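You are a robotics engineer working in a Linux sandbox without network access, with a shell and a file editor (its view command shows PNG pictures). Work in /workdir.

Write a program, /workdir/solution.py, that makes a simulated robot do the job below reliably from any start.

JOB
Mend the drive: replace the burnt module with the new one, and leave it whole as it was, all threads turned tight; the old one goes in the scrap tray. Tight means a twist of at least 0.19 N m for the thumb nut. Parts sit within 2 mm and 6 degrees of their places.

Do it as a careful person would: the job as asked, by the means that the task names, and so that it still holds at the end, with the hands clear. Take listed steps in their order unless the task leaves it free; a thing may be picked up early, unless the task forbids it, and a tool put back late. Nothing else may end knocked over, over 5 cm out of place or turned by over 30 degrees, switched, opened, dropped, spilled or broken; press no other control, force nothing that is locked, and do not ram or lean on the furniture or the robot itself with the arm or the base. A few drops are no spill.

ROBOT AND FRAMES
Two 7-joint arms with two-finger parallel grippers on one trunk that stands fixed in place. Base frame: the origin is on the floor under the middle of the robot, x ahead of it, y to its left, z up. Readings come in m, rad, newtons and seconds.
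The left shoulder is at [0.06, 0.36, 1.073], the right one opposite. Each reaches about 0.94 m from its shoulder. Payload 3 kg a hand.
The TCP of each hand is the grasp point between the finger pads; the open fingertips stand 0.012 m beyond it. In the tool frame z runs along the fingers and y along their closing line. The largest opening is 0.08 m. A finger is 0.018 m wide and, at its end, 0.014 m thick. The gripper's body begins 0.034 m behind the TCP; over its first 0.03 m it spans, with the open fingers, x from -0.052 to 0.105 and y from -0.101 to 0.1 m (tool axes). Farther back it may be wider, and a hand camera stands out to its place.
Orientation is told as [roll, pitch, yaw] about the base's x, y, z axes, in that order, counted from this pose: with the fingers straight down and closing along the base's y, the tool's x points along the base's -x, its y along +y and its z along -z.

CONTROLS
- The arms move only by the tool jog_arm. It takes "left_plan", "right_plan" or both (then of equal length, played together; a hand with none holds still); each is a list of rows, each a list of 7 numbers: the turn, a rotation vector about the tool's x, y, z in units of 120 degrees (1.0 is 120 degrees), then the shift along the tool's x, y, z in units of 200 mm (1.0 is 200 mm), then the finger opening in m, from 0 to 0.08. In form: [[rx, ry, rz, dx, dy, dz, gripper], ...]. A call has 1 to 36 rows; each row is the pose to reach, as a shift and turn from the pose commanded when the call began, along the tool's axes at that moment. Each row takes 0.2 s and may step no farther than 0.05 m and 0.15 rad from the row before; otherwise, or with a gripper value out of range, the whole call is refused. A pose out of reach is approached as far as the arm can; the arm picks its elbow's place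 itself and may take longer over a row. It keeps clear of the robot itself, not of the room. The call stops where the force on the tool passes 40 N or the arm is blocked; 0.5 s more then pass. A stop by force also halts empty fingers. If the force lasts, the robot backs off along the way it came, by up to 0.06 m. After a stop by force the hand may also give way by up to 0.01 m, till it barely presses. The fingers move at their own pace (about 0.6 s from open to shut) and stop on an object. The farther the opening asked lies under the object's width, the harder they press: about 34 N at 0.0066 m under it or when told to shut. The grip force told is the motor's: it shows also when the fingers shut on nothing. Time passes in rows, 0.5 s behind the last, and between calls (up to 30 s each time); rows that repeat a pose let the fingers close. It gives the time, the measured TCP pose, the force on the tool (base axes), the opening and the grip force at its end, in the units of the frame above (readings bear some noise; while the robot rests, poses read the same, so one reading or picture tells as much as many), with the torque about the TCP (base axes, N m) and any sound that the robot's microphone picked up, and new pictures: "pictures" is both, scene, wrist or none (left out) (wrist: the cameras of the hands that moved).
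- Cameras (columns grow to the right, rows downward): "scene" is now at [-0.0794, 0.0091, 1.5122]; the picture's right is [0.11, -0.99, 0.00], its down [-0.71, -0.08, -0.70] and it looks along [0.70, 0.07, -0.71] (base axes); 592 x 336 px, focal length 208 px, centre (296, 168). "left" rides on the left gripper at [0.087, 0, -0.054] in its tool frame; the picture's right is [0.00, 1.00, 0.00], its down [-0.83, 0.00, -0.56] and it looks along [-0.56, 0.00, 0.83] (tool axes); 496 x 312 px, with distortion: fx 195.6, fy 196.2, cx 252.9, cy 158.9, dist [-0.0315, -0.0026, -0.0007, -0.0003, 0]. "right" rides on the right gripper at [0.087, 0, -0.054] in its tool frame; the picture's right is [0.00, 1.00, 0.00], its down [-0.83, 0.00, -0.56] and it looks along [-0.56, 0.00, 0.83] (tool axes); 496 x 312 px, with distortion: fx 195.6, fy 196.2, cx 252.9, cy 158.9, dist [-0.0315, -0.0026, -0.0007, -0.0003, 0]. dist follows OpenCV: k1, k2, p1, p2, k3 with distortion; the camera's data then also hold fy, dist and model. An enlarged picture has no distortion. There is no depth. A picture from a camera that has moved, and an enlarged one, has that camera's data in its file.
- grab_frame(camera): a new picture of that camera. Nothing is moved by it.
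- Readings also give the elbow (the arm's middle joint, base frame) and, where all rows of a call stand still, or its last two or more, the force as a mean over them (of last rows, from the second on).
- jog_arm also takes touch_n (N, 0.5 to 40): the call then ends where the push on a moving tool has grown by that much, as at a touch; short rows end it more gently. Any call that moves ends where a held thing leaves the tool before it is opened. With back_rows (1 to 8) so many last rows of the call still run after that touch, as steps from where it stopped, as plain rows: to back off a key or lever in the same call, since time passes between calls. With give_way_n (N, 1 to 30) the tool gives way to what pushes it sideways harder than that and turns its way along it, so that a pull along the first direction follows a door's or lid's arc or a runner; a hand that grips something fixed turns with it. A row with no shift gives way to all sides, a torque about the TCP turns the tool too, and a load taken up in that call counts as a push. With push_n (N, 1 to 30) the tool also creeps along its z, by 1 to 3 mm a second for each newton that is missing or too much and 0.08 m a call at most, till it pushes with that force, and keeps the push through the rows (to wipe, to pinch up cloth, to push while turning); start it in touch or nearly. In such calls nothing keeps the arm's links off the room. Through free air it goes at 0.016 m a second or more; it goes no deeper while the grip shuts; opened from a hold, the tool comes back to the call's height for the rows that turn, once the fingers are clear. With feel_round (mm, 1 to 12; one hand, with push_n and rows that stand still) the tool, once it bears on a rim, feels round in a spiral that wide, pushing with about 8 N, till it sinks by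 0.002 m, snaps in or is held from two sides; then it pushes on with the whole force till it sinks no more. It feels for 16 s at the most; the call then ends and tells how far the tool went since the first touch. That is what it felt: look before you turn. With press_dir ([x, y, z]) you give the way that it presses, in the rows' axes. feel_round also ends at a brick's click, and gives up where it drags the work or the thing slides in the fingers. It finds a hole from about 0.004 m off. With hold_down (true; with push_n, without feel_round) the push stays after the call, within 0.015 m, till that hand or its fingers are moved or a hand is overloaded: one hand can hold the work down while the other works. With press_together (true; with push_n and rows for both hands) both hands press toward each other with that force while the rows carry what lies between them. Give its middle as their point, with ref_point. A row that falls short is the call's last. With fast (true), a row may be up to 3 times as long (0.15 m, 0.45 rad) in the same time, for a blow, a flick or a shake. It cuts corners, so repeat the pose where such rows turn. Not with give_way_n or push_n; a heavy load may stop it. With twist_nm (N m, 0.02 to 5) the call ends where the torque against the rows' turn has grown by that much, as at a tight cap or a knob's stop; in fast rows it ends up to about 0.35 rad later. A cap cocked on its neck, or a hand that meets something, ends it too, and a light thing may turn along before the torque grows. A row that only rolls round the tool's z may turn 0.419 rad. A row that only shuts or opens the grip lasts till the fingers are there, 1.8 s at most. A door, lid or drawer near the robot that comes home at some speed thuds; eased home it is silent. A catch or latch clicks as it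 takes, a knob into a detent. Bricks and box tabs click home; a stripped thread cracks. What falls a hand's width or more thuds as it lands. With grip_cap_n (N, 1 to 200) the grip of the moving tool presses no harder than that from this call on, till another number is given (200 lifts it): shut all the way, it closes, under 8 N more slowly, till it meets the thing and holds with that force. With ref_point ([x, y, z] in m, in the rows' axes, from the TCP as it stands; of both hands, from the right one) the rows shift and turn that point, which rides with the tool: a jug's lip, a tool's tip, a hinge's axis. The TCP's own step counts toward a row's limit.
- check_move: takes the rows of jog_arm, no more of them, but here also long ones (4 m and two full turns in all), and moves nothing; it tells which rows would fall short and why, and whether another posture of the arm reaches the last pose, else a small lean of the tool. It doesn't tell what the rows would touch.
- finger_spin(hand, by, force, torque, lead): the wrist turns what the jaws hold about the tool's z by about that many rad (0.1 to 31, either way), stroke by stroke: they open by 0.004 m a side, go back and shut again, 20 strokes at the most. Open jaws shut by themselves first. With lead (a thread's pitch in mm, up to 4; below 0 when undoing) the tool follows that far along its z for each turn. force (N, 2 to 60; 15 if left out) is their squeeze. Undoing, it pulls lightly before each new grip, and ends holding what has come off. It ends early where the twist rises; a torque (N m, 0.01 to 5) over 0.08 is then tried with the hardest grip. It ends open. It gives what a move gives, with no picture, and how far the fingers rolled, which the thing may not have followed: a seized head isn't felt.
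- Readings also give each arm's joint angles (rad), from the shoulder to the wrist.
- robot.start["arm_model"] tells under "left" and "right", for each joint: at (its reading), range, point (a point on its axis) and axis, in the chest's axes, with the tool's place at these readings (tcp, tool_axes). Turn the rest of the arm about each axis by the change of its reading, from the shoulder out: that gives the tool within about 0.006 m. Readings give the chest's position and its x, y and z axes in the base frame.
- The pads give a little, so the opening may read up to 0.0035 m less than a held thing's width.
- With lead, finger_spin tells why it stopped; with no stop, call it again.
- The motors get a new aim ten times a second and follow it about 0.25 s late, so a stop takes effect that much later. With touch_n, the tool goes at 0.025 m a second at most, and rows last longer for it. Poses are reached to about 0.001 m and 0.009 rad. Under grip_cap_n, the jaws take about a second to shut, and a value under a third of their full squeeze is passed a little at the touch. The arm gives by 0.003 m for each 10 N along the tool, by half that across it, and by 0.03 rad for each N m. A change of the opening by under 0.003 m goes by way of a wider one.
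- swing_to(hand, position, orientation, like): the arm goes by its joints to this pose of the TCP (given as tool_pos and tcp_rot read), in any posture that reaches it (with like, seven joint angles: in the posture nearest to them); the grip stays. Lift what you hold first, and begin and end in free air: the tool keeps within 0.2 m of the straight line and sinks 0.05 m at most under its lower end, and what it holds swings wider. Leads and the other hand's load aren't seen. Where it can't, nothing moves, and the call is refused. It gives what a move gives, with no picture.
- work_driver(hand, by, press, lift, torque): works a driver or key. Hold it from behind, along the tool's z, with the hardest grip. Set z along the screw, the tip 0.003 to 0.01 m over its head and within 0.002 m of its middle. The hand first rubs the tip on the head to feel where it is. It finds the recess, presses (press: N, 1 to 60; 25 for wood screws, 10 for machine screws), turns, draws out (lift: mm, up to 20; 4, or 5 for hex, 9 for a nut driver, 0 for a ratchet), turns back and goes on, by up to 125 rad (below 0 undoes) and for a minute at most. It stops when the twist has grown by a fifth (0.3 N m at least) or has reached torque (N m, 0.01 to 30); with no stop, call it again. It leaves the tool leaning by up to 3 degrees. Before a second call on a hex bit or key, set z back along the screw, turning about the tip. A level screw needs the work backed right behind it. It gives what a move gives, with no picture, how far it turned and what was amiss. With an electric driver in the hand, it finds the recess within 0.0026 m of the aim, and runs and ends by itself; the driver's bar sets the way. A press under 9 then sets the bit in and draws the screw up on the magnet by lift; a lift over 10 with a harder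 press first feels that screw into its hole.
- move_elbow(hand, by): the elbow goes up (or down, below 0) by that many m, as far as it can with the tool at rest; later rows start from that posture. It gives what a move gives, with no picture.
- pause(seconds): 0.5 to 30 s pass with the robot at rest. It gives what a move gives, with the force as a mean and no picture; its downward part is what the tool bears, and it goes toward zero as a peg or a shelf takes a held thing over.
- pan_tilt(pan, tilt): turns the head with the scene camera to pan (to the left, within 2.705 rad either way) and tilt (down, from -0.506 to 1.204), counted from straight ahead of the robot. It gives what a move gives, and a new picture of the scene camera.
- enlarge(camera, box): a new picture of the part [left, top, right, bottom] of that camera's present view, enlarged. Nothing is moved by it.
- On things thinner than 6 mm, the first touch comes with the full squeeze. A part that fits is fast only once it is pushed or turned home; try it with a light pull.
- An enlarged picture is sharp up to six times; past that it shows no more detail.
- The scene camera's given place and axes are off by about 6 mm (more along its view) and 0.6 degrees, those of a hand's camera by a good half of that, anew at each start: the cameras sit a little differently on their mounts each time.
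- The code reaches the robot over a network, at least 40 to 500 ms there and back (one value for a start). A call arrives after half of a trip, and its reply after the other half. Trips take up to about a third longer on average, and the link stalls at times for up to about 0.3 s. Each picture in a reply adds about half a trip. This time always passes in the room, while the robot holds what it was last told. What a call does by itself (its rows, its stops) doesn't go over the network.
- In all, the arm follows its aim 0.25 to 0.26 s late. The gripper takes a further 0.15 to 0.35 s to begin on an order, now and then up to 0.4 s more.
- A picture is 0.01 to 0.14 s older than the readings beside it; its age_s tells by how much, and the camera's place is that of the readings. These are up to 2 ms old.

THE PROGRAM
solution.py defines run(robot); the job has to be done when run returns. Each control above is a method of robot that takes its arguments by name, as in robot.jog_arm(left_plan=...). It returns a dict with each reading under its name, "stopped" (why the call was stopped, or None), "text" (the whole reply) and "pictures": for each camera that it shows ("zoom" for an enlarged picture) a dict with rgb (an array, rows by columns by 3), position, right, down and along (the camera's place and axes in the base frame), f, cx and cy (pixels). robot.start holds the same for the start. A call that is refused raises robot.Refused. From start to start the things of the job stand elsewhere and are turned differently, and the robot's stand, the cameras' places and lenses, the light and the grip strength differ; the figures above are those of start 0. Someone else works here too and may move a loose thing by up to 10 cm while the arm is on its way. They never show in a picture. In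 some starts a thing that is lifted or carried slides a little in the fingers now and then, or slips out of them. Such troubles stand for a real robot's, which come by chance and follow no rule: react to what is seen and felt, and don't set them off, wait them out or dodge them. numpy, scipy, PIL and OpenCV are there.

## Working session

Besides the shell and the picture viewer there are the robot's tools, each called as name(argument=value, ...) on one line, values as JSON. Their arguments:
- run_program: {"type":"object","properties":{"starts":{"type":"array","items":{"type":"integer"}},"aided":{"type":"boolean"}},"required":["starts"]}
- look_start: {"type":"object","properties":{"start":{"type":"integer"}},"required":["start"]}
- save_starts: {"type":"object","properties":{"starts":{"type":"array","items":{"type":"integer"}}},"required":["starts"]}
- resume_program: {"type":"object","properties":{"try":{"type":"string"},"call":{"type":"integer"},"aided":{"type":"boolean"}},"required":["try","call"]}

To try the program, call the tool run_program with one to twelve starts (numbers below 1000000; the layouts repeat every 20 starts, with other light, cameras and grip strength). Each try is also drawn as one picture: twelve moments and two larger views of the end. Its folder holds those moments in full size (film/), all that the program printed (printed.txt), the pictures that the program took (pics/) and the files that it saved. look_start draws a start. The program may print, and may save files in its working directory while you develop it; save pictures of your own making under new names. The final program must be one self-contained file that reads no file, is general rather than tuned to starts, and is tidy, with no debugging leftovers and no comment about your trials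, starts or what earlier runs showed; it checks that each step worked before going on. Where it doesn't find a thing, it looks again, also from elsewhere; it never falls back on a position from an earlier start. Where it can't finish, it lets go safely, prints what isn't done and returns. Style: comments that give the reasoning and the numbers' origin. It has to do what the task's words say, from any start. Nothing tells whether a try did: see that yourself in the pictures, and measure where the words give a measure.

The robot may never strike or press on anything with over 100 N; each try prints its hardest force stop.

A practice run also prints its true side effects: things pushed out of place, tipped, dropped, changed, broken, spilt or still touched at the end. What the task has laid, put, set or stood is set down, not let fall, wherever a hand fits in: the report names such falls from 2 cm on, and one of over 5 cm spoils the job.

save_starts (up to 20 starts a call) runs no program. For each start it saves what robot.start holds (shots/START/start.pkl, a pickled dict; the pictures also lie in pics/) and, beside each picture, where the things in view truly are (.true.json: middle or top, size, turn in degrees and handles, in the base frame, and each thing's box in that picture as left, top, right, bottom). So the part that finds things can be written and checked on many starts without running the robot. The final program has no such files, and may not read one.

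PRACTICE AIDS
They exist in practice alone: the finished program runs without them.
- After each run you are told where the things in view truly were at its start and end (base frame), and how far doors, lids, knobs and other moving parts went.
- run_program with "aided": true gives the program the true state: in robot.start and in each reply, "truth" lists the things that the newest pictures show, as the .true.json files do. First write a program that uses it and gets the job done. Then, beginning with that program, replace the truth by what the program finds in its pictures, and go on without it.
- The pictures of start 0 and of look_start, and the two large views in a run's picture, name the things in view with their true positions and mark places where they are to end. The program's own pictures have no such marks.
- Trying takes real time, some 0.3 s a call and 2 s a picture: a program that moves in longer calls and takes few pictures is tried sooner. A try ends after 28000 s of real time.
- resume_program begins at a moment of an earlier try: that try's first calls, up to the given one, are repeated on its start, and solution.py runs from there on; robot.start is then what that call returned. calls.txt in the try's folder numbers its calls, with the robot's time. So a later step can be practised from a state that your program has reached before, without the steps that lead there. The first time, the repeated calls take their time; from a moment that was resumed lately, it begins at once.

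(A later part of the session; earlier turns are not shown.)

```bash
cd /workdir; cat src/g_job.py
```

```text
# ---------------------------------------------------------------- the job

STROKE = 2 * WRIST_PLAY + 0.012  # three quarters of a turn, so that the pads meet flats again
PITCH = 1 * MM  # of the studs' thread, which is a little over six turns long
NUT_OPEN = 0.035
NUT_HOLD = 0.0205  # a light hold for running the nut, which lets it find its own axis
TIGHT = 0.38  # N m: 0.19 is asked, and the guard rubs with up to 0.18
BEAR_DOWN = 2.5 * MM  # some 8 N on the nut; under its own 13 N alone the drive would turn along


class Job(Scene):
    """The steps of the job. Each can be begun anew after a Trouble, from whatever state that left."""

    def __init__(self, robot):
        super().__init__(robot)
        self.dragged = np.zeros(3)  # how far the drive was slid
        self.tried = []  # tool poses of the grips tried on fallen parts

    # ------------------------------------------------------------ first look

    def find_bench(self):
        """Find the mat with the head's camera. Returns its near part's middle and the heading across it."""
        picture = self.robot.start["pictures"]["scene"]
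        for pan in (0.2, -0.3, 0.7, None):
            if self.bench.see_mat([View(picture, frame())]):
                near = self.bench.places[self.bench.mat & (length(self.bench.places[..., :2] - SHOULDER) < REACH)]
                if len(near):
                    sides = np.diff(self.bench.corners[:3], axis=0)
                    across = sides[np.argmin(length(sides))]
                    return near.mean(0), wrap(np.arctan2(across[1], across[0]), np.pi)
            if pan is not None:
                picture = self.robot.pan_tilt(pan=pan, tilt=0.8)["pictures"]["scene"]
        raise Trouble("the bench isn't found")

    def survey(self):
        """Look over the bench from high up until the drive, the tray and the new module are found."""
        middle, yaw = self.find_bench()
        wanted, views = (*self.supports, self.new), []
        for thing in wanted:
            thing.put(None)
        for ahead, aside, swing in ((-0.09, 0.14, 0), (-0.09, -0.12, 0), (-0.02, 0, 0.8), (-0.02, 0, -0.8), (0, -0.2, 0)):
            place = carry(standing(middle, yaw), (ahead, aside, 0.31))  # the leaflets are 0.27 m high
            self.go(raised(self.hand.pose, max(0, place[2] - self.hand.pose[2, 3])),
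                    tool(within_reach(place), yaw + swing), opening=WIDE)
            if not views:
                view = self.look()
                green = view.coloured("green") > 0
                if green.mean() > 0.05:
                    self.balance = MAT_RGB / np.median(view.rgb[green] * 255, 0)
            views.append(self.look())
            if len(views) < 2 or not self.bench.see_mat(views):
                continue
            for thing in wanted:
                fit = max((fit for view in views for fit in self.search(view, thing)), key=evidence, default=NO_FIT)
                if fit.share >= GLIMPSED:
                    thing.put(self.turned_as_before(thing, fit.pose))
            if all(thing.local is not None for thing in wanted if thing is not self.plate):
                return views
        raise Trouble("not found: " + ", ".join(thing.name for thing in wanted if thing.local is None))

    def calibrate(self, wide):
        """Fit the camera's mount and the drive's pose together, in pictures from all round the drive.

        Turning the hand tells the mount's shift from the drive's; moving it does so for their headings.
        """
        views = []
        for wrist, aside, height in ((0.4, 0.03, 0.16), (-1.3, -0.03, 0.14), (-3.0, 0.02, 0.15)):
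            heading = standing(self.drive.pose[:3, 3], bearing(self.drive.middle) + wrist)
            self.travel(tool(within_reach(carry(heading, (0, aside, height))), yaw_of(heading)))
            views.append(self.look_at(self.drive, 0.02))
        parts = [(member.shape, frame() if member is self.drive else member.local) for member in self.group(self.drive)]
        fits = [self.match([view], self.drive, [self.drive.pose], grid(*[spread(0.016, 0.002)] * 3), 2 * MM,
                           np.array([0.01, 0.01, 0.03, 3 * MM, 3 * MM, 3 * MM])) for view in views]
        if min(fit.share for fit in fits) < SEEN:
            raise Trouble("the drive isn't where it was seen")
        # Each picture alone puts the drive a little elsewhere: by the mount's shift, turned with the hand.
        rows = np.vstack([np.hstack([np.eye(3)[:, :2], -view.pose[:3, :3]]) for view in views])
        seen = np.concatenate([fit.pose[:3, 3] - self.drive.pose[:3, 3] for fit in fits])
        solved = np.linalg.lstsq(rows, seen, rcond=None)[0]
        pose = standing(self.drive.pose[:3, 3] + (*solved[:2], 0), yaw_of(fits[0].pose))
        for group in (views, views + wide):
            mount = self.mount @ frame(solved[2:]) if group is views else views[0].mount
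            for view in group:
                view.mount, view.others = mount, []
            pose = refine(group, parts, pose, LEVEL, slack=2 * MM, mount_freedom=MOUNT).pose
        if any(refine([view], parts, pose, 0 * LEVEL).share < 0.85 * fit.share for view, fit in zip(views, fits)):
            raise Trouble("the pictures of the drive don't agree")
        self.mount = views[0].mount
        self.drive.put(pose)
        return views

    def get_bearings(self):
        Hand(self.robot, "right").move(tool((0.35, -0.40, 1.15), 0))  # out of the left arm's way
        wide = self.survey()
        close = self.calibrate(wide)
        for thing in (self.tray, self.plate, self.new):
            for view in wide:
                self.notice(thing, view)
        self.bench.see_mat(wide + close)
        self.bench.see_strangers(wide + close, self.bodies())

    # ------------------------------------------------------------ taking and setting down

    def find_drive(self, view=None):
        """Measure the drive from where the hand is. False if it had to be searched for."""
        if self.spot(self.drive, view):
            return True
        self.seek(self.drive)
        return False

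    def locate(self, thing, goal):
        """Measure a part from right above it, or search for it."""
        for _ in range(3):
            if thing.lost:
                break
            self.hover(thing, yaw_of(thing.pose @ self.best_grip(thing, goal)))
            view = self.look_at(thing.carrier or thing)
            if thing.carrier is not self.drive or self.find_drive(view):
                if self.spot(thing, view):
                    return
                break
        self.seek(thing)

    def is_on_drive(self, thing):
        return np.all(np.abs(carry(inv(self.drive.pose), thing.middle)[:2]) < self.drive.size[:2] / 2 + 0.01)

    def way_out(self, thing, pose):
        """For a module between the studs, the level direction out to the side of the tool pose; else zero."""
        x, y, z = carry(inv(self.drive.pose), thing.middle)
        if thing not in (self.burnt, self.new) or abs(x) > 0.012 or abs(y) > 0.025 or z > 0.045:
            return np.zeros(3)
        return self.drive.pose[:3, 1] * np.sign(carry(inv(self.drive.pose) @ pose, (0, 0, -0.05))[1])

    def best_grip(self, thing, goal):
        cloud, relief = hand_cloud(thing.width + 0.01), self.bench.relief(self.bodies(but=[thing]), 0)
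        return min(thing.grips, key=lambda grip: sum(self.awkwardness(pose @ grip, cloud, relief)
                                                     for pose in (thing.pose, goal) if pose is not None))

    def loose_grip(self, thing):
        """A free grip, with its width, on a part that lies anyhow: a new one that is firm and rights the part."""
        options, cloud, relief = [], hand_cloud(thing.width + 0.012), self.bench.relief([], 0)
        for grip, width, area in thing.loose_grips():
            pose = thing.pose @ grip
            if self.bench.headroom(relief, carry(pose, cloud)) > 1.5 * MM:
                lever = length((carry(pose, (0, 0, 0.006)) - thing.middle)[:2])
                again = sum(np.all(np.array(apart(pose, other)) < (0.01, 20 * DEG)) for other in self.tried)
                cost = (thing.rest(grip)[0] + 20 * MM ** 2 / area + 10 * lever + 0.1 * (np.pi - tilt_of(pose))
                        + self.awkwardness(pose, cloud, relief) + 0.6 * again)
                options.append((cost, grip, width))
        for margin in (2.5 * MM, MM, 0):
            for _, grip, width in sorted(options, key=lambda option: option[0]):
                if self.is_free(thing.pose @ grip, width + 0.012, margin):
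                    self.tried.append(thing.pose @ grip)
                    return grip, width
        raise Trouble(f"there is no room for the fingers round the {thing.name}")

    def shut_on(self, thing, grip, width):
        self.hand.grip(0.0)
        if abs(self.hand.gap + 0.001 - width) > 0.003:  # the pads give about 1 mm
            raise Trouble(f"the fingers didn't close on the {thing.name}")
        self.grasped = self.hand.gap
        thing.put(self.hand.pose @ inv(grip), self.hand)

    def take(self, thing, grip, width):
        """Shut the fingers on a part with the tool at grip, and lift it clear."""
        target = thing.pose @ grip
        above = thing.shape.highest(thing.pose) + 0.019 - target[2, 3]  # the fingertips 5 mm over its top
        out = self.way_out(thing, target)  # the fingers pass the studs by 2 mm only, so they come from the side
        self.travel(frame(0.03 * out) @ raised(target, above + 0.01), width + (0.010 if out.any() else 0.014))
        thing.lose()  # should it not end in the fingers, they may have pushed it
        self.settle(frame(0.004 * out) @ raised(target, above))
        if self.touch(target, 10, step=4 * MM) > 3 * MM:
            raise Trouble(f"the fingers met something on the way to the {thing.name}")
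        if length((self.hand.pose - target)[:3, 3]) > 0.8 * MM:
            self.go(target)
        if thing in self.nuts and tilt_of(target) > 175 * DEG:
            self.find_flats(WRIST_MIDDLE)
        self.shut_on(thing, grip, width)
        self.lift()
        self.inspect_load()

    def pick(self, thing, goal=None):
        """Take a part from wherever it is, with a grip that also suits the goal pose.

        One that has fallen is first stood up on the mat, in up to three moves. Scrap is taken as it lies.
        """
        for _ in range(5):
            self.locate(thing, goal)
            grip = self.best_grip(thing, goal)
            if thing.carrier is self.drive or (tilt_of(thing.pose) < 4 * DEG
                                               and self.is_free(thing.pose @ grip, thing.width + 0.01)):
                return self.take(thing, grip, thing.width)
            self.take(thing, *self.loose_grip(thing))
            if thing.is_scrap:
                return None
            self.park()
        raise Trouble(f"the {thing.name} can't be stood up")

    def lift(self):
        """Straight up, just clear of the ground or else off the studs; a module leaves between them."""
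        thing, start = self.held, self.hand.pose
        out, on_drive, height = self.way_out(thing, start), self.is_on_drive(thing), SPARE + 0.003
        if on_drive and thing not in (self.burnt, self.new):
            height += BENCH + STUD_TOP * MM - thing.shape.lowest(thing.pose)
        # The drive would come along at some 12 N. A stop or two may be only rubbing on the studs.
        if all(self.touch(raised(start, height), 8, step=5 * MM) < -3 * MM for _ in range(3)):
            self.go(start, step=0.005)
            self.release(self.drive if on_drive else None)
            raise Trouble(f"the {thing.name} doesn't come free")
        if out.any():
            self.go(frame(0.01 * out) @ raised(start, height), frame(0.06 * out) @ raised(start, height), step=0.015)

    def release(self, carrier=None):
        thing, start = self.held, self.hand.pose
        thing.put(thing.pose, carrier)
        out = self.way_out(thing, start)
        self.hand.grip(min(WIDE, self.hand.gap + 0.011))
        self.go(frame(0.004 * out) @ raised(start, 0.012), frame(0.012 * out) @ raised(start, 0.03), step=0.01)

    def over(self, place):
        """The tool pose in which the load touches the place, a frame on its support."""
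        grip = inv(self.held.local)
        return place @ self.held.rest(grip)[1] @ grip

    def set_down(self, place, carrier=None):
        """Lower the load until it stands on the place, and let go."""
        thing, target = self.held, self.over(place)
        distance, angle = apart(self.hand.pose, raised(target, SPARE))
        if distance > 0.015 or angle > 3 * DEG:
            self.travel(raised(target, SPARE))
        if self.touch(raised(target, -4 * MM), 5) > 8 * MM:
            raise Trouble(f"something is in the way under the {thing.name}")
        settled = place @ thing.rest(inv(thing.local))[2]
        thing.put(frame((self.hand.pose - target)[:3, 3] * (1, 1, 0)) @ settled, self.hand)
        self.release(carrier)
        if tilt_of(settled) > DEG or apart(settled, self.hand.pose @ inv(target) @ place)[1] > 3 * DEG:
            thing.lose()

    def parking_place(self):
        """A place for the load on free mat nearby, with room for the hand and away from the edge."""
        thing, bench, over = self.held, self.bench, self.over(frame())
        relief, cloud = bench.relief(self.bodies(), 6 * MM), hand_cloud(min(WIDE, thing.width + 0.02))
        room = bench.distance(bench.mat & (relief < BENCH + MM))
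        radius = max(thing.size[0] / 2, 0.034)  # the open fingers need that much round a small part
        wanted = radius + (0.015 if tilt_of(over) > 155 * DEG else 0.1)  # and a leaning hand much more
        cost = (length(bench.places - self.hand.pose[:3, 3] * (1, 1, 0) - UP * BENCH)
                + 6 * np.maximum(0, wanted - room) + 2 * np.maximum(0, 0.1 - bench.distance(bench.top))
                + 30 * np.maximum(0, length(bench.places[..., :2] - SHOULDER) - REACH + 0.02))
        cost = np.where(room > radius, cost, np.inf)[::5, ::5]
        nearest = [k for k in np.argsort(cost, axis=None)[:120] if np.isfinite(cost.flat[k])]
        if not nearest:
            raise Trouble(f"there is no room to set the {thing.name} down")
        yaw = yaw_of(self.hand.pose) - yaw_of(over)
        options = [(cost.flat[k], standing(bench.places[::5, ::5].reshape(-1, 3)[k], yaw + swing))
                   for k in nearest for swing in np.arange(8) * np.pi / 4]
        return min(options, key=lambda option: option[0] + self.awkwardness(option[1] @ over, cloud, relief))[1]

    def park(self):
        place = self.parking_place()
        try:
            self.travel(raised(self.over(place), SPARE + 0.004))
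            self.inspect_load()
            self.set_down(place)
        except Trouble:
            self.bench.mat &= length(self.bench.places - place[:3, 3]) > 0.03
            raise

    # ------------------------------------------------------------ the parts' ways
< truncated lines 269-318 >
...ud, relief = hand_cloud(self.hand.gap), self.bench.relief(self.bodies(), 0)
        seat = min((thing.seat @ turn(UP * flip) for flip in (0, np.pi)),
                   key=lambda s: self.awkwardness(self.drive.pose @ s @ inv(thing.local), cloud, relief)
                   + 0.2 * apart(s, thing.seat)[1] / np.pi)  # the same way round as it was, if the arm can

        def seated():
            return self.drive.pose @ seat @ inv(thing.local)

        mouth = 4 * MM if is_module else STUD_TOP * MM - seat[2, 3]  # where it first meets socket or studs
        if is_module:
            self.travel(backed(seated(), 0.06, mouth + SPARE))
            self.inspect_load()
            self.check_hold()
            self.go(backed(seated(), 0.008, mouth + 0.009), step=0.015)
        else:
            self.travel(raised(seated(), mouth + SPARE + 0.002))
        for miss in ((0, 0), (0, 0), (1, 0), (-1, 0), (0, 1), (0, -1)):
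            self.line_up(lambda: raised(seated(), mouth + 0.004))
            self.check_hold()
            target = frame(self.drive.pose[:3, :2] @ miss * MM) @ seated()
            if any(miss):
                self.settle(raised(target, mouth + 0.004))
            short = self.touch(raised(target, max(mouth - 0.005, 0)), 10, step=1.5 * MM)
            if short < 2 * MM and not is_module:
                short = self.touch(target, 12, step=4 * MM)
            if short < 2 * MM:
                self.touch(raised(target, -1.5 * MM), 6, step=MM)
                break
            self.go(raised(self.hand.pose, target[2, 3] + mouth + 0.006 - self.hand.pose[2, 3]), step=0.005)
        else:
            raise Trouble(f"the {thing.name} doesn't go down to its place")
        thing.put(self.drive.pose @ seat, self.hand)
        self.release(self.drive)
        self.hover(thing, yaw_of(self.hand.pose))
        self.check_seated(thing)

    def check_hold(self):
        """A load that has slid far is better set down and taken anew."""
        distance, angle = min((apart(inv(self.held.local), grip) for grip in self.held.grips), key=lambda gap: gap[1])
        if distance > 0.007 or angle > 8 * DEG:
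            raise Trouble(f"the {self.held.name} has slid in the fingers")

    def check_seated(self, thing):
        view = self.look_at(self.drive)
        if not self.find_drive(view):
            view = self.look_at(self.drive)
        if not self.spot(thing, view):
            raise Trouble(f"the {thing.name} isn't seen in its place")
        distance, angle = apart(thing.local, thing.seat)
        if distance > 1.9 * MM or abs(wrap(angle, np.pi)) > 5 * DEG:
            raise Trouble(f"the {thing.name} sits {distance / MM:.1f} mm off its place")

    # ------------------------------------------------------------ the nuts

    def slide_drive(self, way):
        """Take the whole drive by its stack and slide it along the mat."""
        fan = self.layers[1]
        cloud, relief = hand_cloud(WIDE), self.bench.relief([], 0)
        grip = min((grip @ turn((0, lean, 0)) for grip in fan.grips for lean in (0, -0.17, 0.17)),
                   key=lambda grip: self.awkwardness(fan.pose @ grip, cloud, relief))
        self.hover(self.drive, yaw_of(fan.pose @ grip))
        if not self.find_drive():
            raise Trouble("the drive was moved")
        target = raised(fan.pose @ grip, 0.001)
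        short = max(0, stretch_of(target) - 0.8)  # the wide fingers make up for what the arm lacks
        target[:2, 3] -= short * (target[:2, 3] - SHOULDER) / length(target[:2, 3] - SHOULDER)
        self.travel(raised(target, 0.04), WIDE)
        self.settle(raised(target, 0.028))
        if self.touch(target, 10, step=4 * MM) > 3 * MM:
            raise Trouble("the fingers met something on the way to the drive")
        self.hand.grip(0.0)
        start, before = self.hand.pose, self.drive.pose
        self.go(raised(start, 0.002), frame(way) @ raised(start, 0.002), frame(way) @ start, step=0.003)
        self.drive.put(frame((self.hand.pose - start)[:3, 3] * (1, 1, 0)) @ before)
        self.dragged += (self.drive.pose - before)[:3, 3]
        self.hand.grip(0.07)
        self.go(raised(self.hand.pose, 0.045), step=0.015)
        self.hover(self.drive, yaw_of(self.hand.pose))
        self.find_drive()

    def bring_within_reach(self):
        """Turning a nut needs the hand upright over it, which a stretched arm can't do."""
        far = max((carry(self.drive.pose, nut.seat[:3, 3])[:2] - SHOULDER for nut in self.nuts), key=length)
        if length(far) > REACH + 0.008:
            self.slide_drive(-np.array([*far, 0]) * (1 - (REACH - 0.002) / length(far)))

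    def slide_back(self):
        """Leave the drive within 2 cm of where it stood; the last bit may be beyond the arm."""
        if length(self.dragged) > 0.03:
            self.slide_drive(self.dragged * (0.02 / length(self.dragged) - 1))

    def nut_grip(self, nut, wrist):
        """The tool pose at the nut, on its flats, with the last joint as near to that angle as they allow."""
        yaw = bearing(nut.middle) + wrist
        return tool(carry(nut.pose, nut.grips[0][:3, 3]), yaw + wrap(yaw_of(nut.pose) - yaw, np.pi / 4))

    def find_flats(self, wrist):
        """Across its corners the nut is 1.5 mm wider, and the hold is unsteady; roll towards that wrist angle then."""
        self.hand.grip(NUT_HOLD)
        if self.hand.gap > 0.0246:
            self.hand.roll(np.copysign(np.pi / 8, wrap(wrist_of(self.hand.pose) - wrist)), NUT_OPEN)

    def straddle(self, nut, wrist):
        """Bring the open fingers round a nut on its stud. False if none is seen there from any side."""
        for heading in (wrist, WRIST_MIDDLE, 2 * WRIST_MIDDLE - wrist, wrist):
            self.bring_within_reach()
            self.travel(raised(self.nut_grip(nut, heading), 0.04), 0.06)
            view = self.look_at(self.drive)
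            if self.find_drive(view) and self.nut_height(nut, view) is not None:
                break
        else:
            nut.lose()
            return False
        target = self.nut_grip(nut, wrist)
        if heading != wrist:
            self.travel(raised(target, 0.04))
        self.go(raised(target, 0.016), opening=NUT_OPEN + 0.003)
        self.settle(raised(target, 0.016))
        if self.touch(target, 10, step=4 * MM) > 3 * MM:
            raise Trouble(f"the fingers met something on the way to the {nut.name}")
        self.settle(target)
        return True

    def unscrew(self, nut):
        """Undo a nut stroke by stroke until a light pull lifts it, and set it aside."""
        if nut.carrier is not self.drive or not self.straddle(nut, WRIST_MIDDLE - WRIST_PLAY):
            return self.set_aside(nut)
        self.find_flats(WRIST_MIDDLE - WRIST_PLAY)
        turns_left = 6.2 - (nut.local[2, 3] - nut.seat[2, 3]) / PITCH
        for stroke in range(15):
            if self.hand.roll(-STROKE, NUT_HOLD if stroke else 0.0, PITCH):  # the first one breaks it loose
                raise Trouble(f"the {nut.name} doesn't turn")
            turns_left -= STROKE / (2 * np.pi)
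            if turns_left < 0:
                on_thread = self.hand.pose
                if not self.hand.move(raised(on_thread, 5 * MM), step=MM, touch_n=3.5):
                    break
                self.hand.move(on_thread)
            self.hand.roll(STROKE, NUT_OPEN)
        else:
            raise Trouble(f"the {nut.name} doesn't come off")
        self.shut_on(nut, nut.grips[0], nut.width)
        self.lift()
        self.inspect_load()
        return self.park()

    def start_nut(self, nut):
        """Set a nut on its stud and turn it until the thread has taken it."""
        self.bring_within_reach()
        self.pick(nut)
        stud = nut.seat[:3, 3] * (1, 1, 0) + UP * STUD_TOP * MM

        def over_stud(height):
            tip = carry(self.drive.pose, stud) + UP * height
            upright = tool((0, 0, 0), bearing(tip) + WRIST_MIDDLE + WRIST_PLAY)
            return frame(tip - carry(upright, nut.local[:3, 3])) @ upright

        self.travel(over_stud(SPARE + 0.002))
        self.line_up(lambda: over_stud(0.004))
        if length(nut.local[:2, 3]) > 3.5 * MM or nut.local[2, 3] > 0.022 or np.pi - tilt_of(nut.local) > 4 * DEG:
            raise Trouble(f"the {nut.name} has slid in the fingers")
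        # Over the stud it sinks by 4 mm. If it bears on the tip instead, the hand feels round for the hole.
        if self.touch(over_stud(-0.006), 5, step=1.5 * MM) > 4 * MM:
            self.hand.grip(0.0, push_n=5, feel_round=3)
            self.check_load()
        if (self.hand.pose - over_stud(-0.006))[2, 3] > 4 * MM:
            raise Trouble(f"the {nut.name} doesn't go onto its stud")
        axis = [float(nut.local[0, 3]), 0.0, 0.0]
        self.hand.roll(STROKE, 0.0, step=0.3, push_n=4, ref_point=axis)
        self.check_load()
        nut.put(standing([*carry(self.drive.pose, stud)[:2], nut.pose[2, 3]], yaw_of(self.hand.pose)), self.drive)
        self.hand.roll(-STROKE, NUT_OPEN, ref_point=axis)

    def screw_on(self, nut):
        """Run a nut down until it meets the guard."""
        if nut.carrier is not self.drive or not self.straddle(nut, WRIST_MIDDLE + WRIST_PLAY):
            self.start_nut(nut)
        stops = low_strokes = 0
        for _ in range(18):
            view = self.look_at(self.drive)
            height = self.nut_height(nut, view) if self.find_drive(view) else None
            if height is None:
                raise Trouble(f"the {nut.name} isn't seen on its stud")
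            low_strokes += height < 1.5 * MM
            if (low_strokes and stops) or low_strokes > 4:
                return
            if stops > 1:
                self.unscrew(nut)
                raise Trouble(f"the {nut.name} was cocked")
            target = tool(carry(nut.pose, nut.grips[0][:3, 3]), yaw_of(self.hand.pose))
            if apart(self.hand.pose, target)[0] > 0.8 * MM:
                self.go(target)
            self.hand.grip(NUT_HOLD)
            start = self.hand.wrist
            options = {"push_n": 4, "step": 0.3} if height > 5.6 * MM else {"twist_nm": 0.12, "pitch": PITCH}
            stops = stops + 1 if self.hand.roll(STROKE, NUT_HOLD, **options) else 0
            nut.put(standing(nut.pose[:3, 3], yaw_of(self.hand.pose)), self.drive)
            flats = np.clip(round((start - self.hand.wrist) / (np.pi / 4)), 0, 6)
            self.hand.roll(-flats * np.pi / 4, NUT_OPEN)
        raise Trouble(f"the {nut.name} doesn't run down")

    def wring(self):
        """Turn in small steps until the nut sets the full twist against the resting hand. False at the wrist's end.

        The twist rises evenly over the last half radian. Eight steps at over 0.28 N m are more than that
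        takes, so by then pads or drive are giving way, at well over the twist that is asked.
        """
        twists = [0.0]
        while self.hand.wrist > WRIST_MIDDLE - WRIST_PLAY:
            if self.hand.roll(0.12 if len(twists) > 1 and twists[-1] < 0.22 else 0.045, 0.0, PITCH) or len(twists) > 80:
                raise Trouble("the hand can't turn the nut")
            twists.append(self.hand.twist)
            if np.mean(twists[-2:]) > TIGHT or twists[-1] > TIGHT + 0.08 or sum(twist > 0.28 for twist in twists) > 7:
                return True
        return False

    def tighten(self, nut):
        near = apart(self.hand.pose, self.nut_grip(nut, wrist_of(self.hand.pose)))[0] < 3 * MM
        if not near and not self.straddle(nut, WRIST_MIDDLE + WRIST_PLAY):
            raise Trouble(f"the {nut.name} isn't seen on its stud")
        for _ in range(3):
            self.find_flats(WRIST_MIDDLE)
            self.hand.grip(0.0)
            self.hand.advance(BEAR_DOWN)
            tight = self.wring()
            self.hand.advance(-BEAR_DOWN)
            nut.put(standing(nut.pose[:3, 3], yaw_of(self.hand.pose)), self.drive)
            if tight:
                self.hand.grip(NUT_OPEN)
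                return self.go(raised(self.hand.pose, 0.03), step=0.01)
            self.hand.roll(-STROKE, NUT_OPEN)
        raise Trouble(f"the {nut.name} doesn't get tight")

    # ------------------------------------------------------------ all of it

    def recover(self):
        """Empty the hand and get it clear, whatever it was doing."""
        self.check_load()
        if self.held:
            if self.is_on_drive(self.held) and self.held.pose[2, 3] < BENCH + STUD_TOP * MM + 0.005:
                self.lift()
            self.park()
        else:
            self.hand.grip(min(WIDE, max(self.hand.gap + 0.01, NUT_OPEN)))
            self.go(raised(self.hand.pose, 0.03), step=0.008)

    def attempt(self, action, *arguments, tries=8):
        for left in reversed(range(tries)):
            try:
                if left < tries - 1:
                    self.recover()
                return action(*arguments)
            except (Trouble, self.robot.Refused) as trouble:
                if not left:
                    raise Trouble(trouble) from trouble
                print(f"Trying again, as {trouble}.")

    def finish(self):
        """Check the whole once more."""
        self.hover(self.drive, bearing(self.drive.middle) - 0.5)
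        self.check_seated(self.layers[-1])
        view = self.look_at(self.drive)
        for nut in self.nuts:
            height = self.nut_height(nut, view)
            if height is None or height > 1.5 * MM:
                raise Trouble(f"the {nut.name} isn't seen down on the guard")

    def withdraw(self):
        self.travel(tool(within_reach([*(self.hand.pose[:2, 3] + SHOULDER) / 2 + (0.15, 0), BENCH + 0.3]), 0), WIDE)

    def steps(self):
        return [("find the things", self.get_bearings),
                *((f"take the {nut.name} off", self.unscrew, nut) for nut in self.nuts),
                *((f"lift the {part.name} off", self.set_aside, part) for part in reversed(self.layers)),
                ("scrap the burnt module", self.scrap, self.burnt),
                *((f"fit the {part.name}", self.fit, part) for part in (self.new, *self.layers)),
                *((f"screw the {nut.name} on", self.screw_on, nut) for nut in self.nuts),
                *((f"tighten the {nut.name}", self.tighten, nut) for nut in reversed(self.nuts)),
                ("slide the drive back", self.slide_back),
                ("check the drive", self.finish)]


def run(robot):
    job = Job(robot)
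    steps = job.steps()
    try:
        while steps:
            job.attempt(*steps[0][1:])
            steps.pop(0)
    except Trouble as trouble:
        print(f"Stopped, as {trouble}. Not done: " + "; ".join(step[0] for step in steps))
    try:
        if steps:
            job.attempt(job.recover, tries=2)
        job.attempt(job.withdraw, tries=2)
    except Trouble:
        print("The hand can't be taken clear.")
    if not steps:
        print("The drive is mended, both nuts are tight and the burnt module lies in the scrap tray.")
```

```bash
cd /workdir; sed -n 265,322p src/g_job.py; cat src/d_hand.py src/a_geom.py
```

```text
            self.bench.mat &= length(self.bench.places - place[:3, 3]) > 0.03
            raise

    # ------------------------------------------------------------ the parts' ways

    def set_aside(self, thing):
        self.pick(thing)
        self.park()

    def scrap(self, thing):
        """Lay the burnt module flat in the middle of the tray."""
        self.pick(thing)
        for _ in range(3):
            cloud, relief = hand_cloud(thing.width + 0.012), self.bench.relief(self.bodies(), 2 * MM)
            over = self.over(frame())
            place = min((standing(UP * 4 * MM, yaw) for yaw in np.arange(24) * 15 * DEG),
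                        key=lambda place: self.awkwardness(self.tray.pose @ place @ over, cloud, relief))
            if thing.rest(inv(thing.local))[0] > 0.5 or not self.is_free(self.tray.pose @ place @ over, self.hand.gap):
                raise Trouble(f"the {thing.name} can't be laid in the tray from this grip")
            self.travel(raised(self.tray.pose @ place @ over, 0.04))
            expected = self.tray.pose
            if not self.spot(self.tray):
                self.seek(self.tray)
            elif apart(expected, self.tray.pose)[0] < 0.015:
                break
        else:
            raise Trouble("the tray doesn't stay put")
        self.inspect_load()
        self.set_down(self.tray.pose @ place, self.tray)
        self.locate(thing, None)
        if not self.is_in_tray(thing):
            raise Trouble(f"the {thing.name} isn't in the tray")

    def is_in_tray(self, thing):
        x, y, z = carry(inv(self.tray.pose), thing.middle)
        return abs(x) < 0.04 and abs(y) < 0.03 and z < 0.022

    def line_up(self, aim):
        """Bring the load to the tool pose aim(), as measured anew from there in pictures of load and drive."""
        for _ in range(4):
            before = aim()
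            if not self.inspect_load():
                raise Trouble(f"the {self.held.name} isn't seen in the fingers")
            if not self.find_drive():
                raise Trouble("the drive was moved")
            self.settle(aim())
            if apart(before, aim())[0] < 2 * MM:
                return

    def fit(self, thing):
        """Lower a layer over the studs, or the new module into its socket."""
        is_module = thing is self.new
        self.pick(thing, self.drive.pose @ thing.seat)
        cloud, relief = hand_cloud(self.hand.gap), self.bench.relief(self.bodies(), 0)
        seat = min((thing.seat @ turn(UP * flip) for flip in (0, np.pi)),
                   key=lambda s: self.awkwardness(self.drive.pose @ s @ inv(thing.local), cloud, relief)
                   + 0.2 * apart(s, thing.seat)[1] / np.pi)  # the same way round as it was, if the arm can

# ---------------------------------------------------------------- the hand

WIDE = 0.08
SHOULDER = np.array([0.06, 0.36])
REACH = 0.78  # with the fingers down the left arm is stretched at 0.805 m from its shoulder
WRIST_MIDDLE = -0.75  # the last joint runs from -3.65 to 2.08 rad
WRIST_PLAY = 2.35  # a stroke from -3.1 to 1.6 rad is six of the nut's eight flats
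FINGERS_DOWN = turn((0, np.pi, 0))


class Trouble(Exception):
    """A step went wrong; it may be tried again."""


def tool(position, yaw, lean=0.0, slope=0.0):
    """A tool pose with the fingers down. The camera trails the heading; lean tips the hand towards it.

    slope is that of the closing line.
    """
    return standing(position, yaw) @ turn((slope, 0, 0)) @ FINGERS_DOWN @ turn((0, -lean, 0))


def backed(pose, back, up):
    """The tool pose drawn back, level, to its camera's side, and raised."""
    yaw = yaw_of(pose)
    return frame((-back * np.cos(yaw), -back * np.sin(yaw), up)) @ pose


def bearing(position):
    """The heading at which the last joint reads zero; it was read off the arm at several places."""
    return np.arctan2(position[1] - SHOULDER[1], position[0] - SHOULDER[0]) - 0.06


def wrist_of(pose):
    return WRIST_MIDDLE + wrap(yaw_of(pose) - bearing(pose[:3, 3]) - WRIST_MIDDLE)


def stretch_of(pose):
    """How far out from the shoulder the wrist is, some 0.2 m behind the TCP."""
    return length(carry(pose, (0, 0, -0.2))[:2] - SHOULDER)


def within_reach(position):
    out = np.array(position[:2]) - SHOULDER
    return np.array([*(SHOULDER + out * min(1, REACH / length(out))), position[2]])


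class Hand:
    """One arm's moves and readings."""

    def __init__(self, robot, side):
        self.robot, self.side, self.opening = robot, side, WIDE
        self.read(robot.start)

    def read(self, reply):
        axes = Rotation.from_euler("xyz", reply[self.side + "_tcp_rot"]).as_matrix()
        self.pose = frame(reply[self.side + "_tool_pos"], axes) @ FINGERS_DOWN
        self.gap = reply[self.side + "_finger_gap"]
        self.wrist = reply[self.side + "_joint angles"][6]
        self.twist = reply[self.side + "_torque"][2]  # what a nut sets against being tightened

    def play(self, rows, **options):
        """Run rows of (turn in rad, shift in m, opening). Returns why they were stopped, if so."""
        plan = [[float(value) for value in (*np.divide(spin, 120 * DEG), *np.divide(shift, 0.2), opening)]
                for spin, shift, opening in rows]
        reply = self.robot.jog_arm(**{self.side + "_plan": plan}, **options)
        self.read(reply)
        self.opening = rows[-1][2]
        return reply["stopped"]

    def way(self, path, step, angle):
        """Poses from the present one (left out) through those of the path, at most step and angle apart."""
        poses, wrist = [], self.wrist - WRIST_MIDDLE
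        for start, end in zip((self.pose, *path), path):
            swing = wrap(yaw_of(end) - yaw_of(start))
            wrist += swing + bearing(start[:3, 3]) - bearing(end[:3, 3])
            if abs(swing) > 0.5:  # the long way round, if the last joint's range asks for it
                swing, wrist = swing + wrap(wrist) - wrist, wrap(wrist)
            first, last = (turn(-UP * yaw_of(pose)) @ frame(axes=pose[:3, :3]) for pose in (start, end))
            tip, shift = rotvec_of(inv(first) @ last), end[:3, 3] - start[:3, 3]
            count = int(np.ceil(max(length(shift) / step, np.hypot(swing, length(tip)) / angle, 1)))
            poses += [standing(start[:3, 3] + share * shift, yaw_of(start) + share * swing) @ first @ turn(share * tip)
                      for share in np.arange(1, count + 1) / count]
        return poses

    def move(self, *path, opening=None, step=0.04, **options):
        """Go through the poses, counting from the measured pose. Returns why it was stopped, if so."""
        opening = self.opening if opening is None else opening
        poses = self.way(path, step, 0.12)
        while poses:
            rows = []
            while poses and len(rows) < 36 and (not rows or length(rows[-1][0]) < 2.8):
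                aim = poses.pop(0)
                ahead = inv(self.pose) @ aim
                rows.append((rotvec_of(ahead), ahead[:3, 3], opening))
            stopped = self.play(rows, **options)
            distance, angle = apart(self.pose, aim)
            if stopped or distance > 0.009 or angle > 0.1:
                return stopped or "the pose is out of reach"
            poses = poses and self.way(poses[:1], step, 0.12) + poses[1:]
        return None

    def grip(self, opening, **options):
        return self.play([((0, 0, 0), (0, 0, 0), opening)], **options)

    def advance(self, way):
        """Along the fingers, counted from the commanded pose: against something firm that makes a push."""
        return self.play([((0, 0, 0), UP * way, self.opening)])

    def roll(self, angle, opening, pitch=0.0, step=0.41, **options):
        """Set the fingers, then roll about them (clockwise from above), following a thread of that pitch."""
        count = max(1, int(np.ceil(abs(angle) / step)))
        angles = np.linspace(0, angle, count + 1)[0 if opening != self.opening else 1:]
        return self.play([(UP * part, UP * part * pitch / (2 * np.pi), opening) for part in angles], **options)


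"""Mend the motor drive with the left arm.

Order of work: both thumb nuts off, guard, fan and heat sink lifted from the studs and set aside,
the burnt module into the scrap tray, the new one into the socket, the stack back on, both nuts tight.

Everything is found by fitting the things' edges to pictures of the hand's camera. That camera is first
calibrated on the drive, since it sits some mm off its told place and the holes leave only 0.5 mm.
"""
from collections import namedtuple
from functools import lru_cache

import cv2
import numpy as np
from scipy.spatial.transform import Rotation

MM = 0.001
DEG = np.pi / 180
UP = np.array([0.0, 0.0, 1.0])
BENCH = 0.740  # height of the mat, as the fingertips touch it


# ---------------------------------------------------------------- frames (4 x 4 matrices)

def frame(position=(0, 0, 0), axes=None):
    pose = np.eye(4)
    pose[:3, 3] = position
    if axes is not None:
        pose[:3, :3] = axes
    return pose


def turn(rotvec):
    return frame(axes=Rotation.from_rotvec(rotvec).as_matrix())


def standing(position, yaw):
    return frame(position) @ turn(UP * yaw)


def raised(pose, by):
    return frame(UP * by) @ pose


def carry(pose, points):
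    return np.asarray(points) @ pose[:3, :3].T + pose[:3, 3]


def inv(pose):
    return frame(-pose[:3, :3].T @ pose[:3, 3], pose[:3, :3].T)


def rotvec_of(pose):
    return Rotation.from_matrix(pose[:3, :3]).as_rotvec()


def yaw_of(pose):
    """The heading, taken from the y axis so that it also holds for a leaning tool."""
    return np.arctan2(-pose[0, 1], pose[1, 1])


def tilt_of(pose):
    return np.arccos(np.clip(pose[2, 2], -1, 1))


def wrap(angle, period=2 * np.pi):
    return (angle + period / 2) % period - period / 2


def length(vectors):
    return np.linalg.norm(vectors, axis=-1)


def apart(first, second):
    """Distance and angle between two poses."""
    return length(first[:3, 3] - second[:3, 3]), length(rotvec_of(inv(first) @ second))


def grid(xs, ys, zs):
    return np.stack(np.meshgrid(xs, ys, zs, indexing="ij"), -1).reshape(-1, 3)


def spread(reach, step):
    """Even steps from -reach to reach, with zero among them."""
    count = int(round(reach / step))
    return np.arange(-count, count + 1) * step
```

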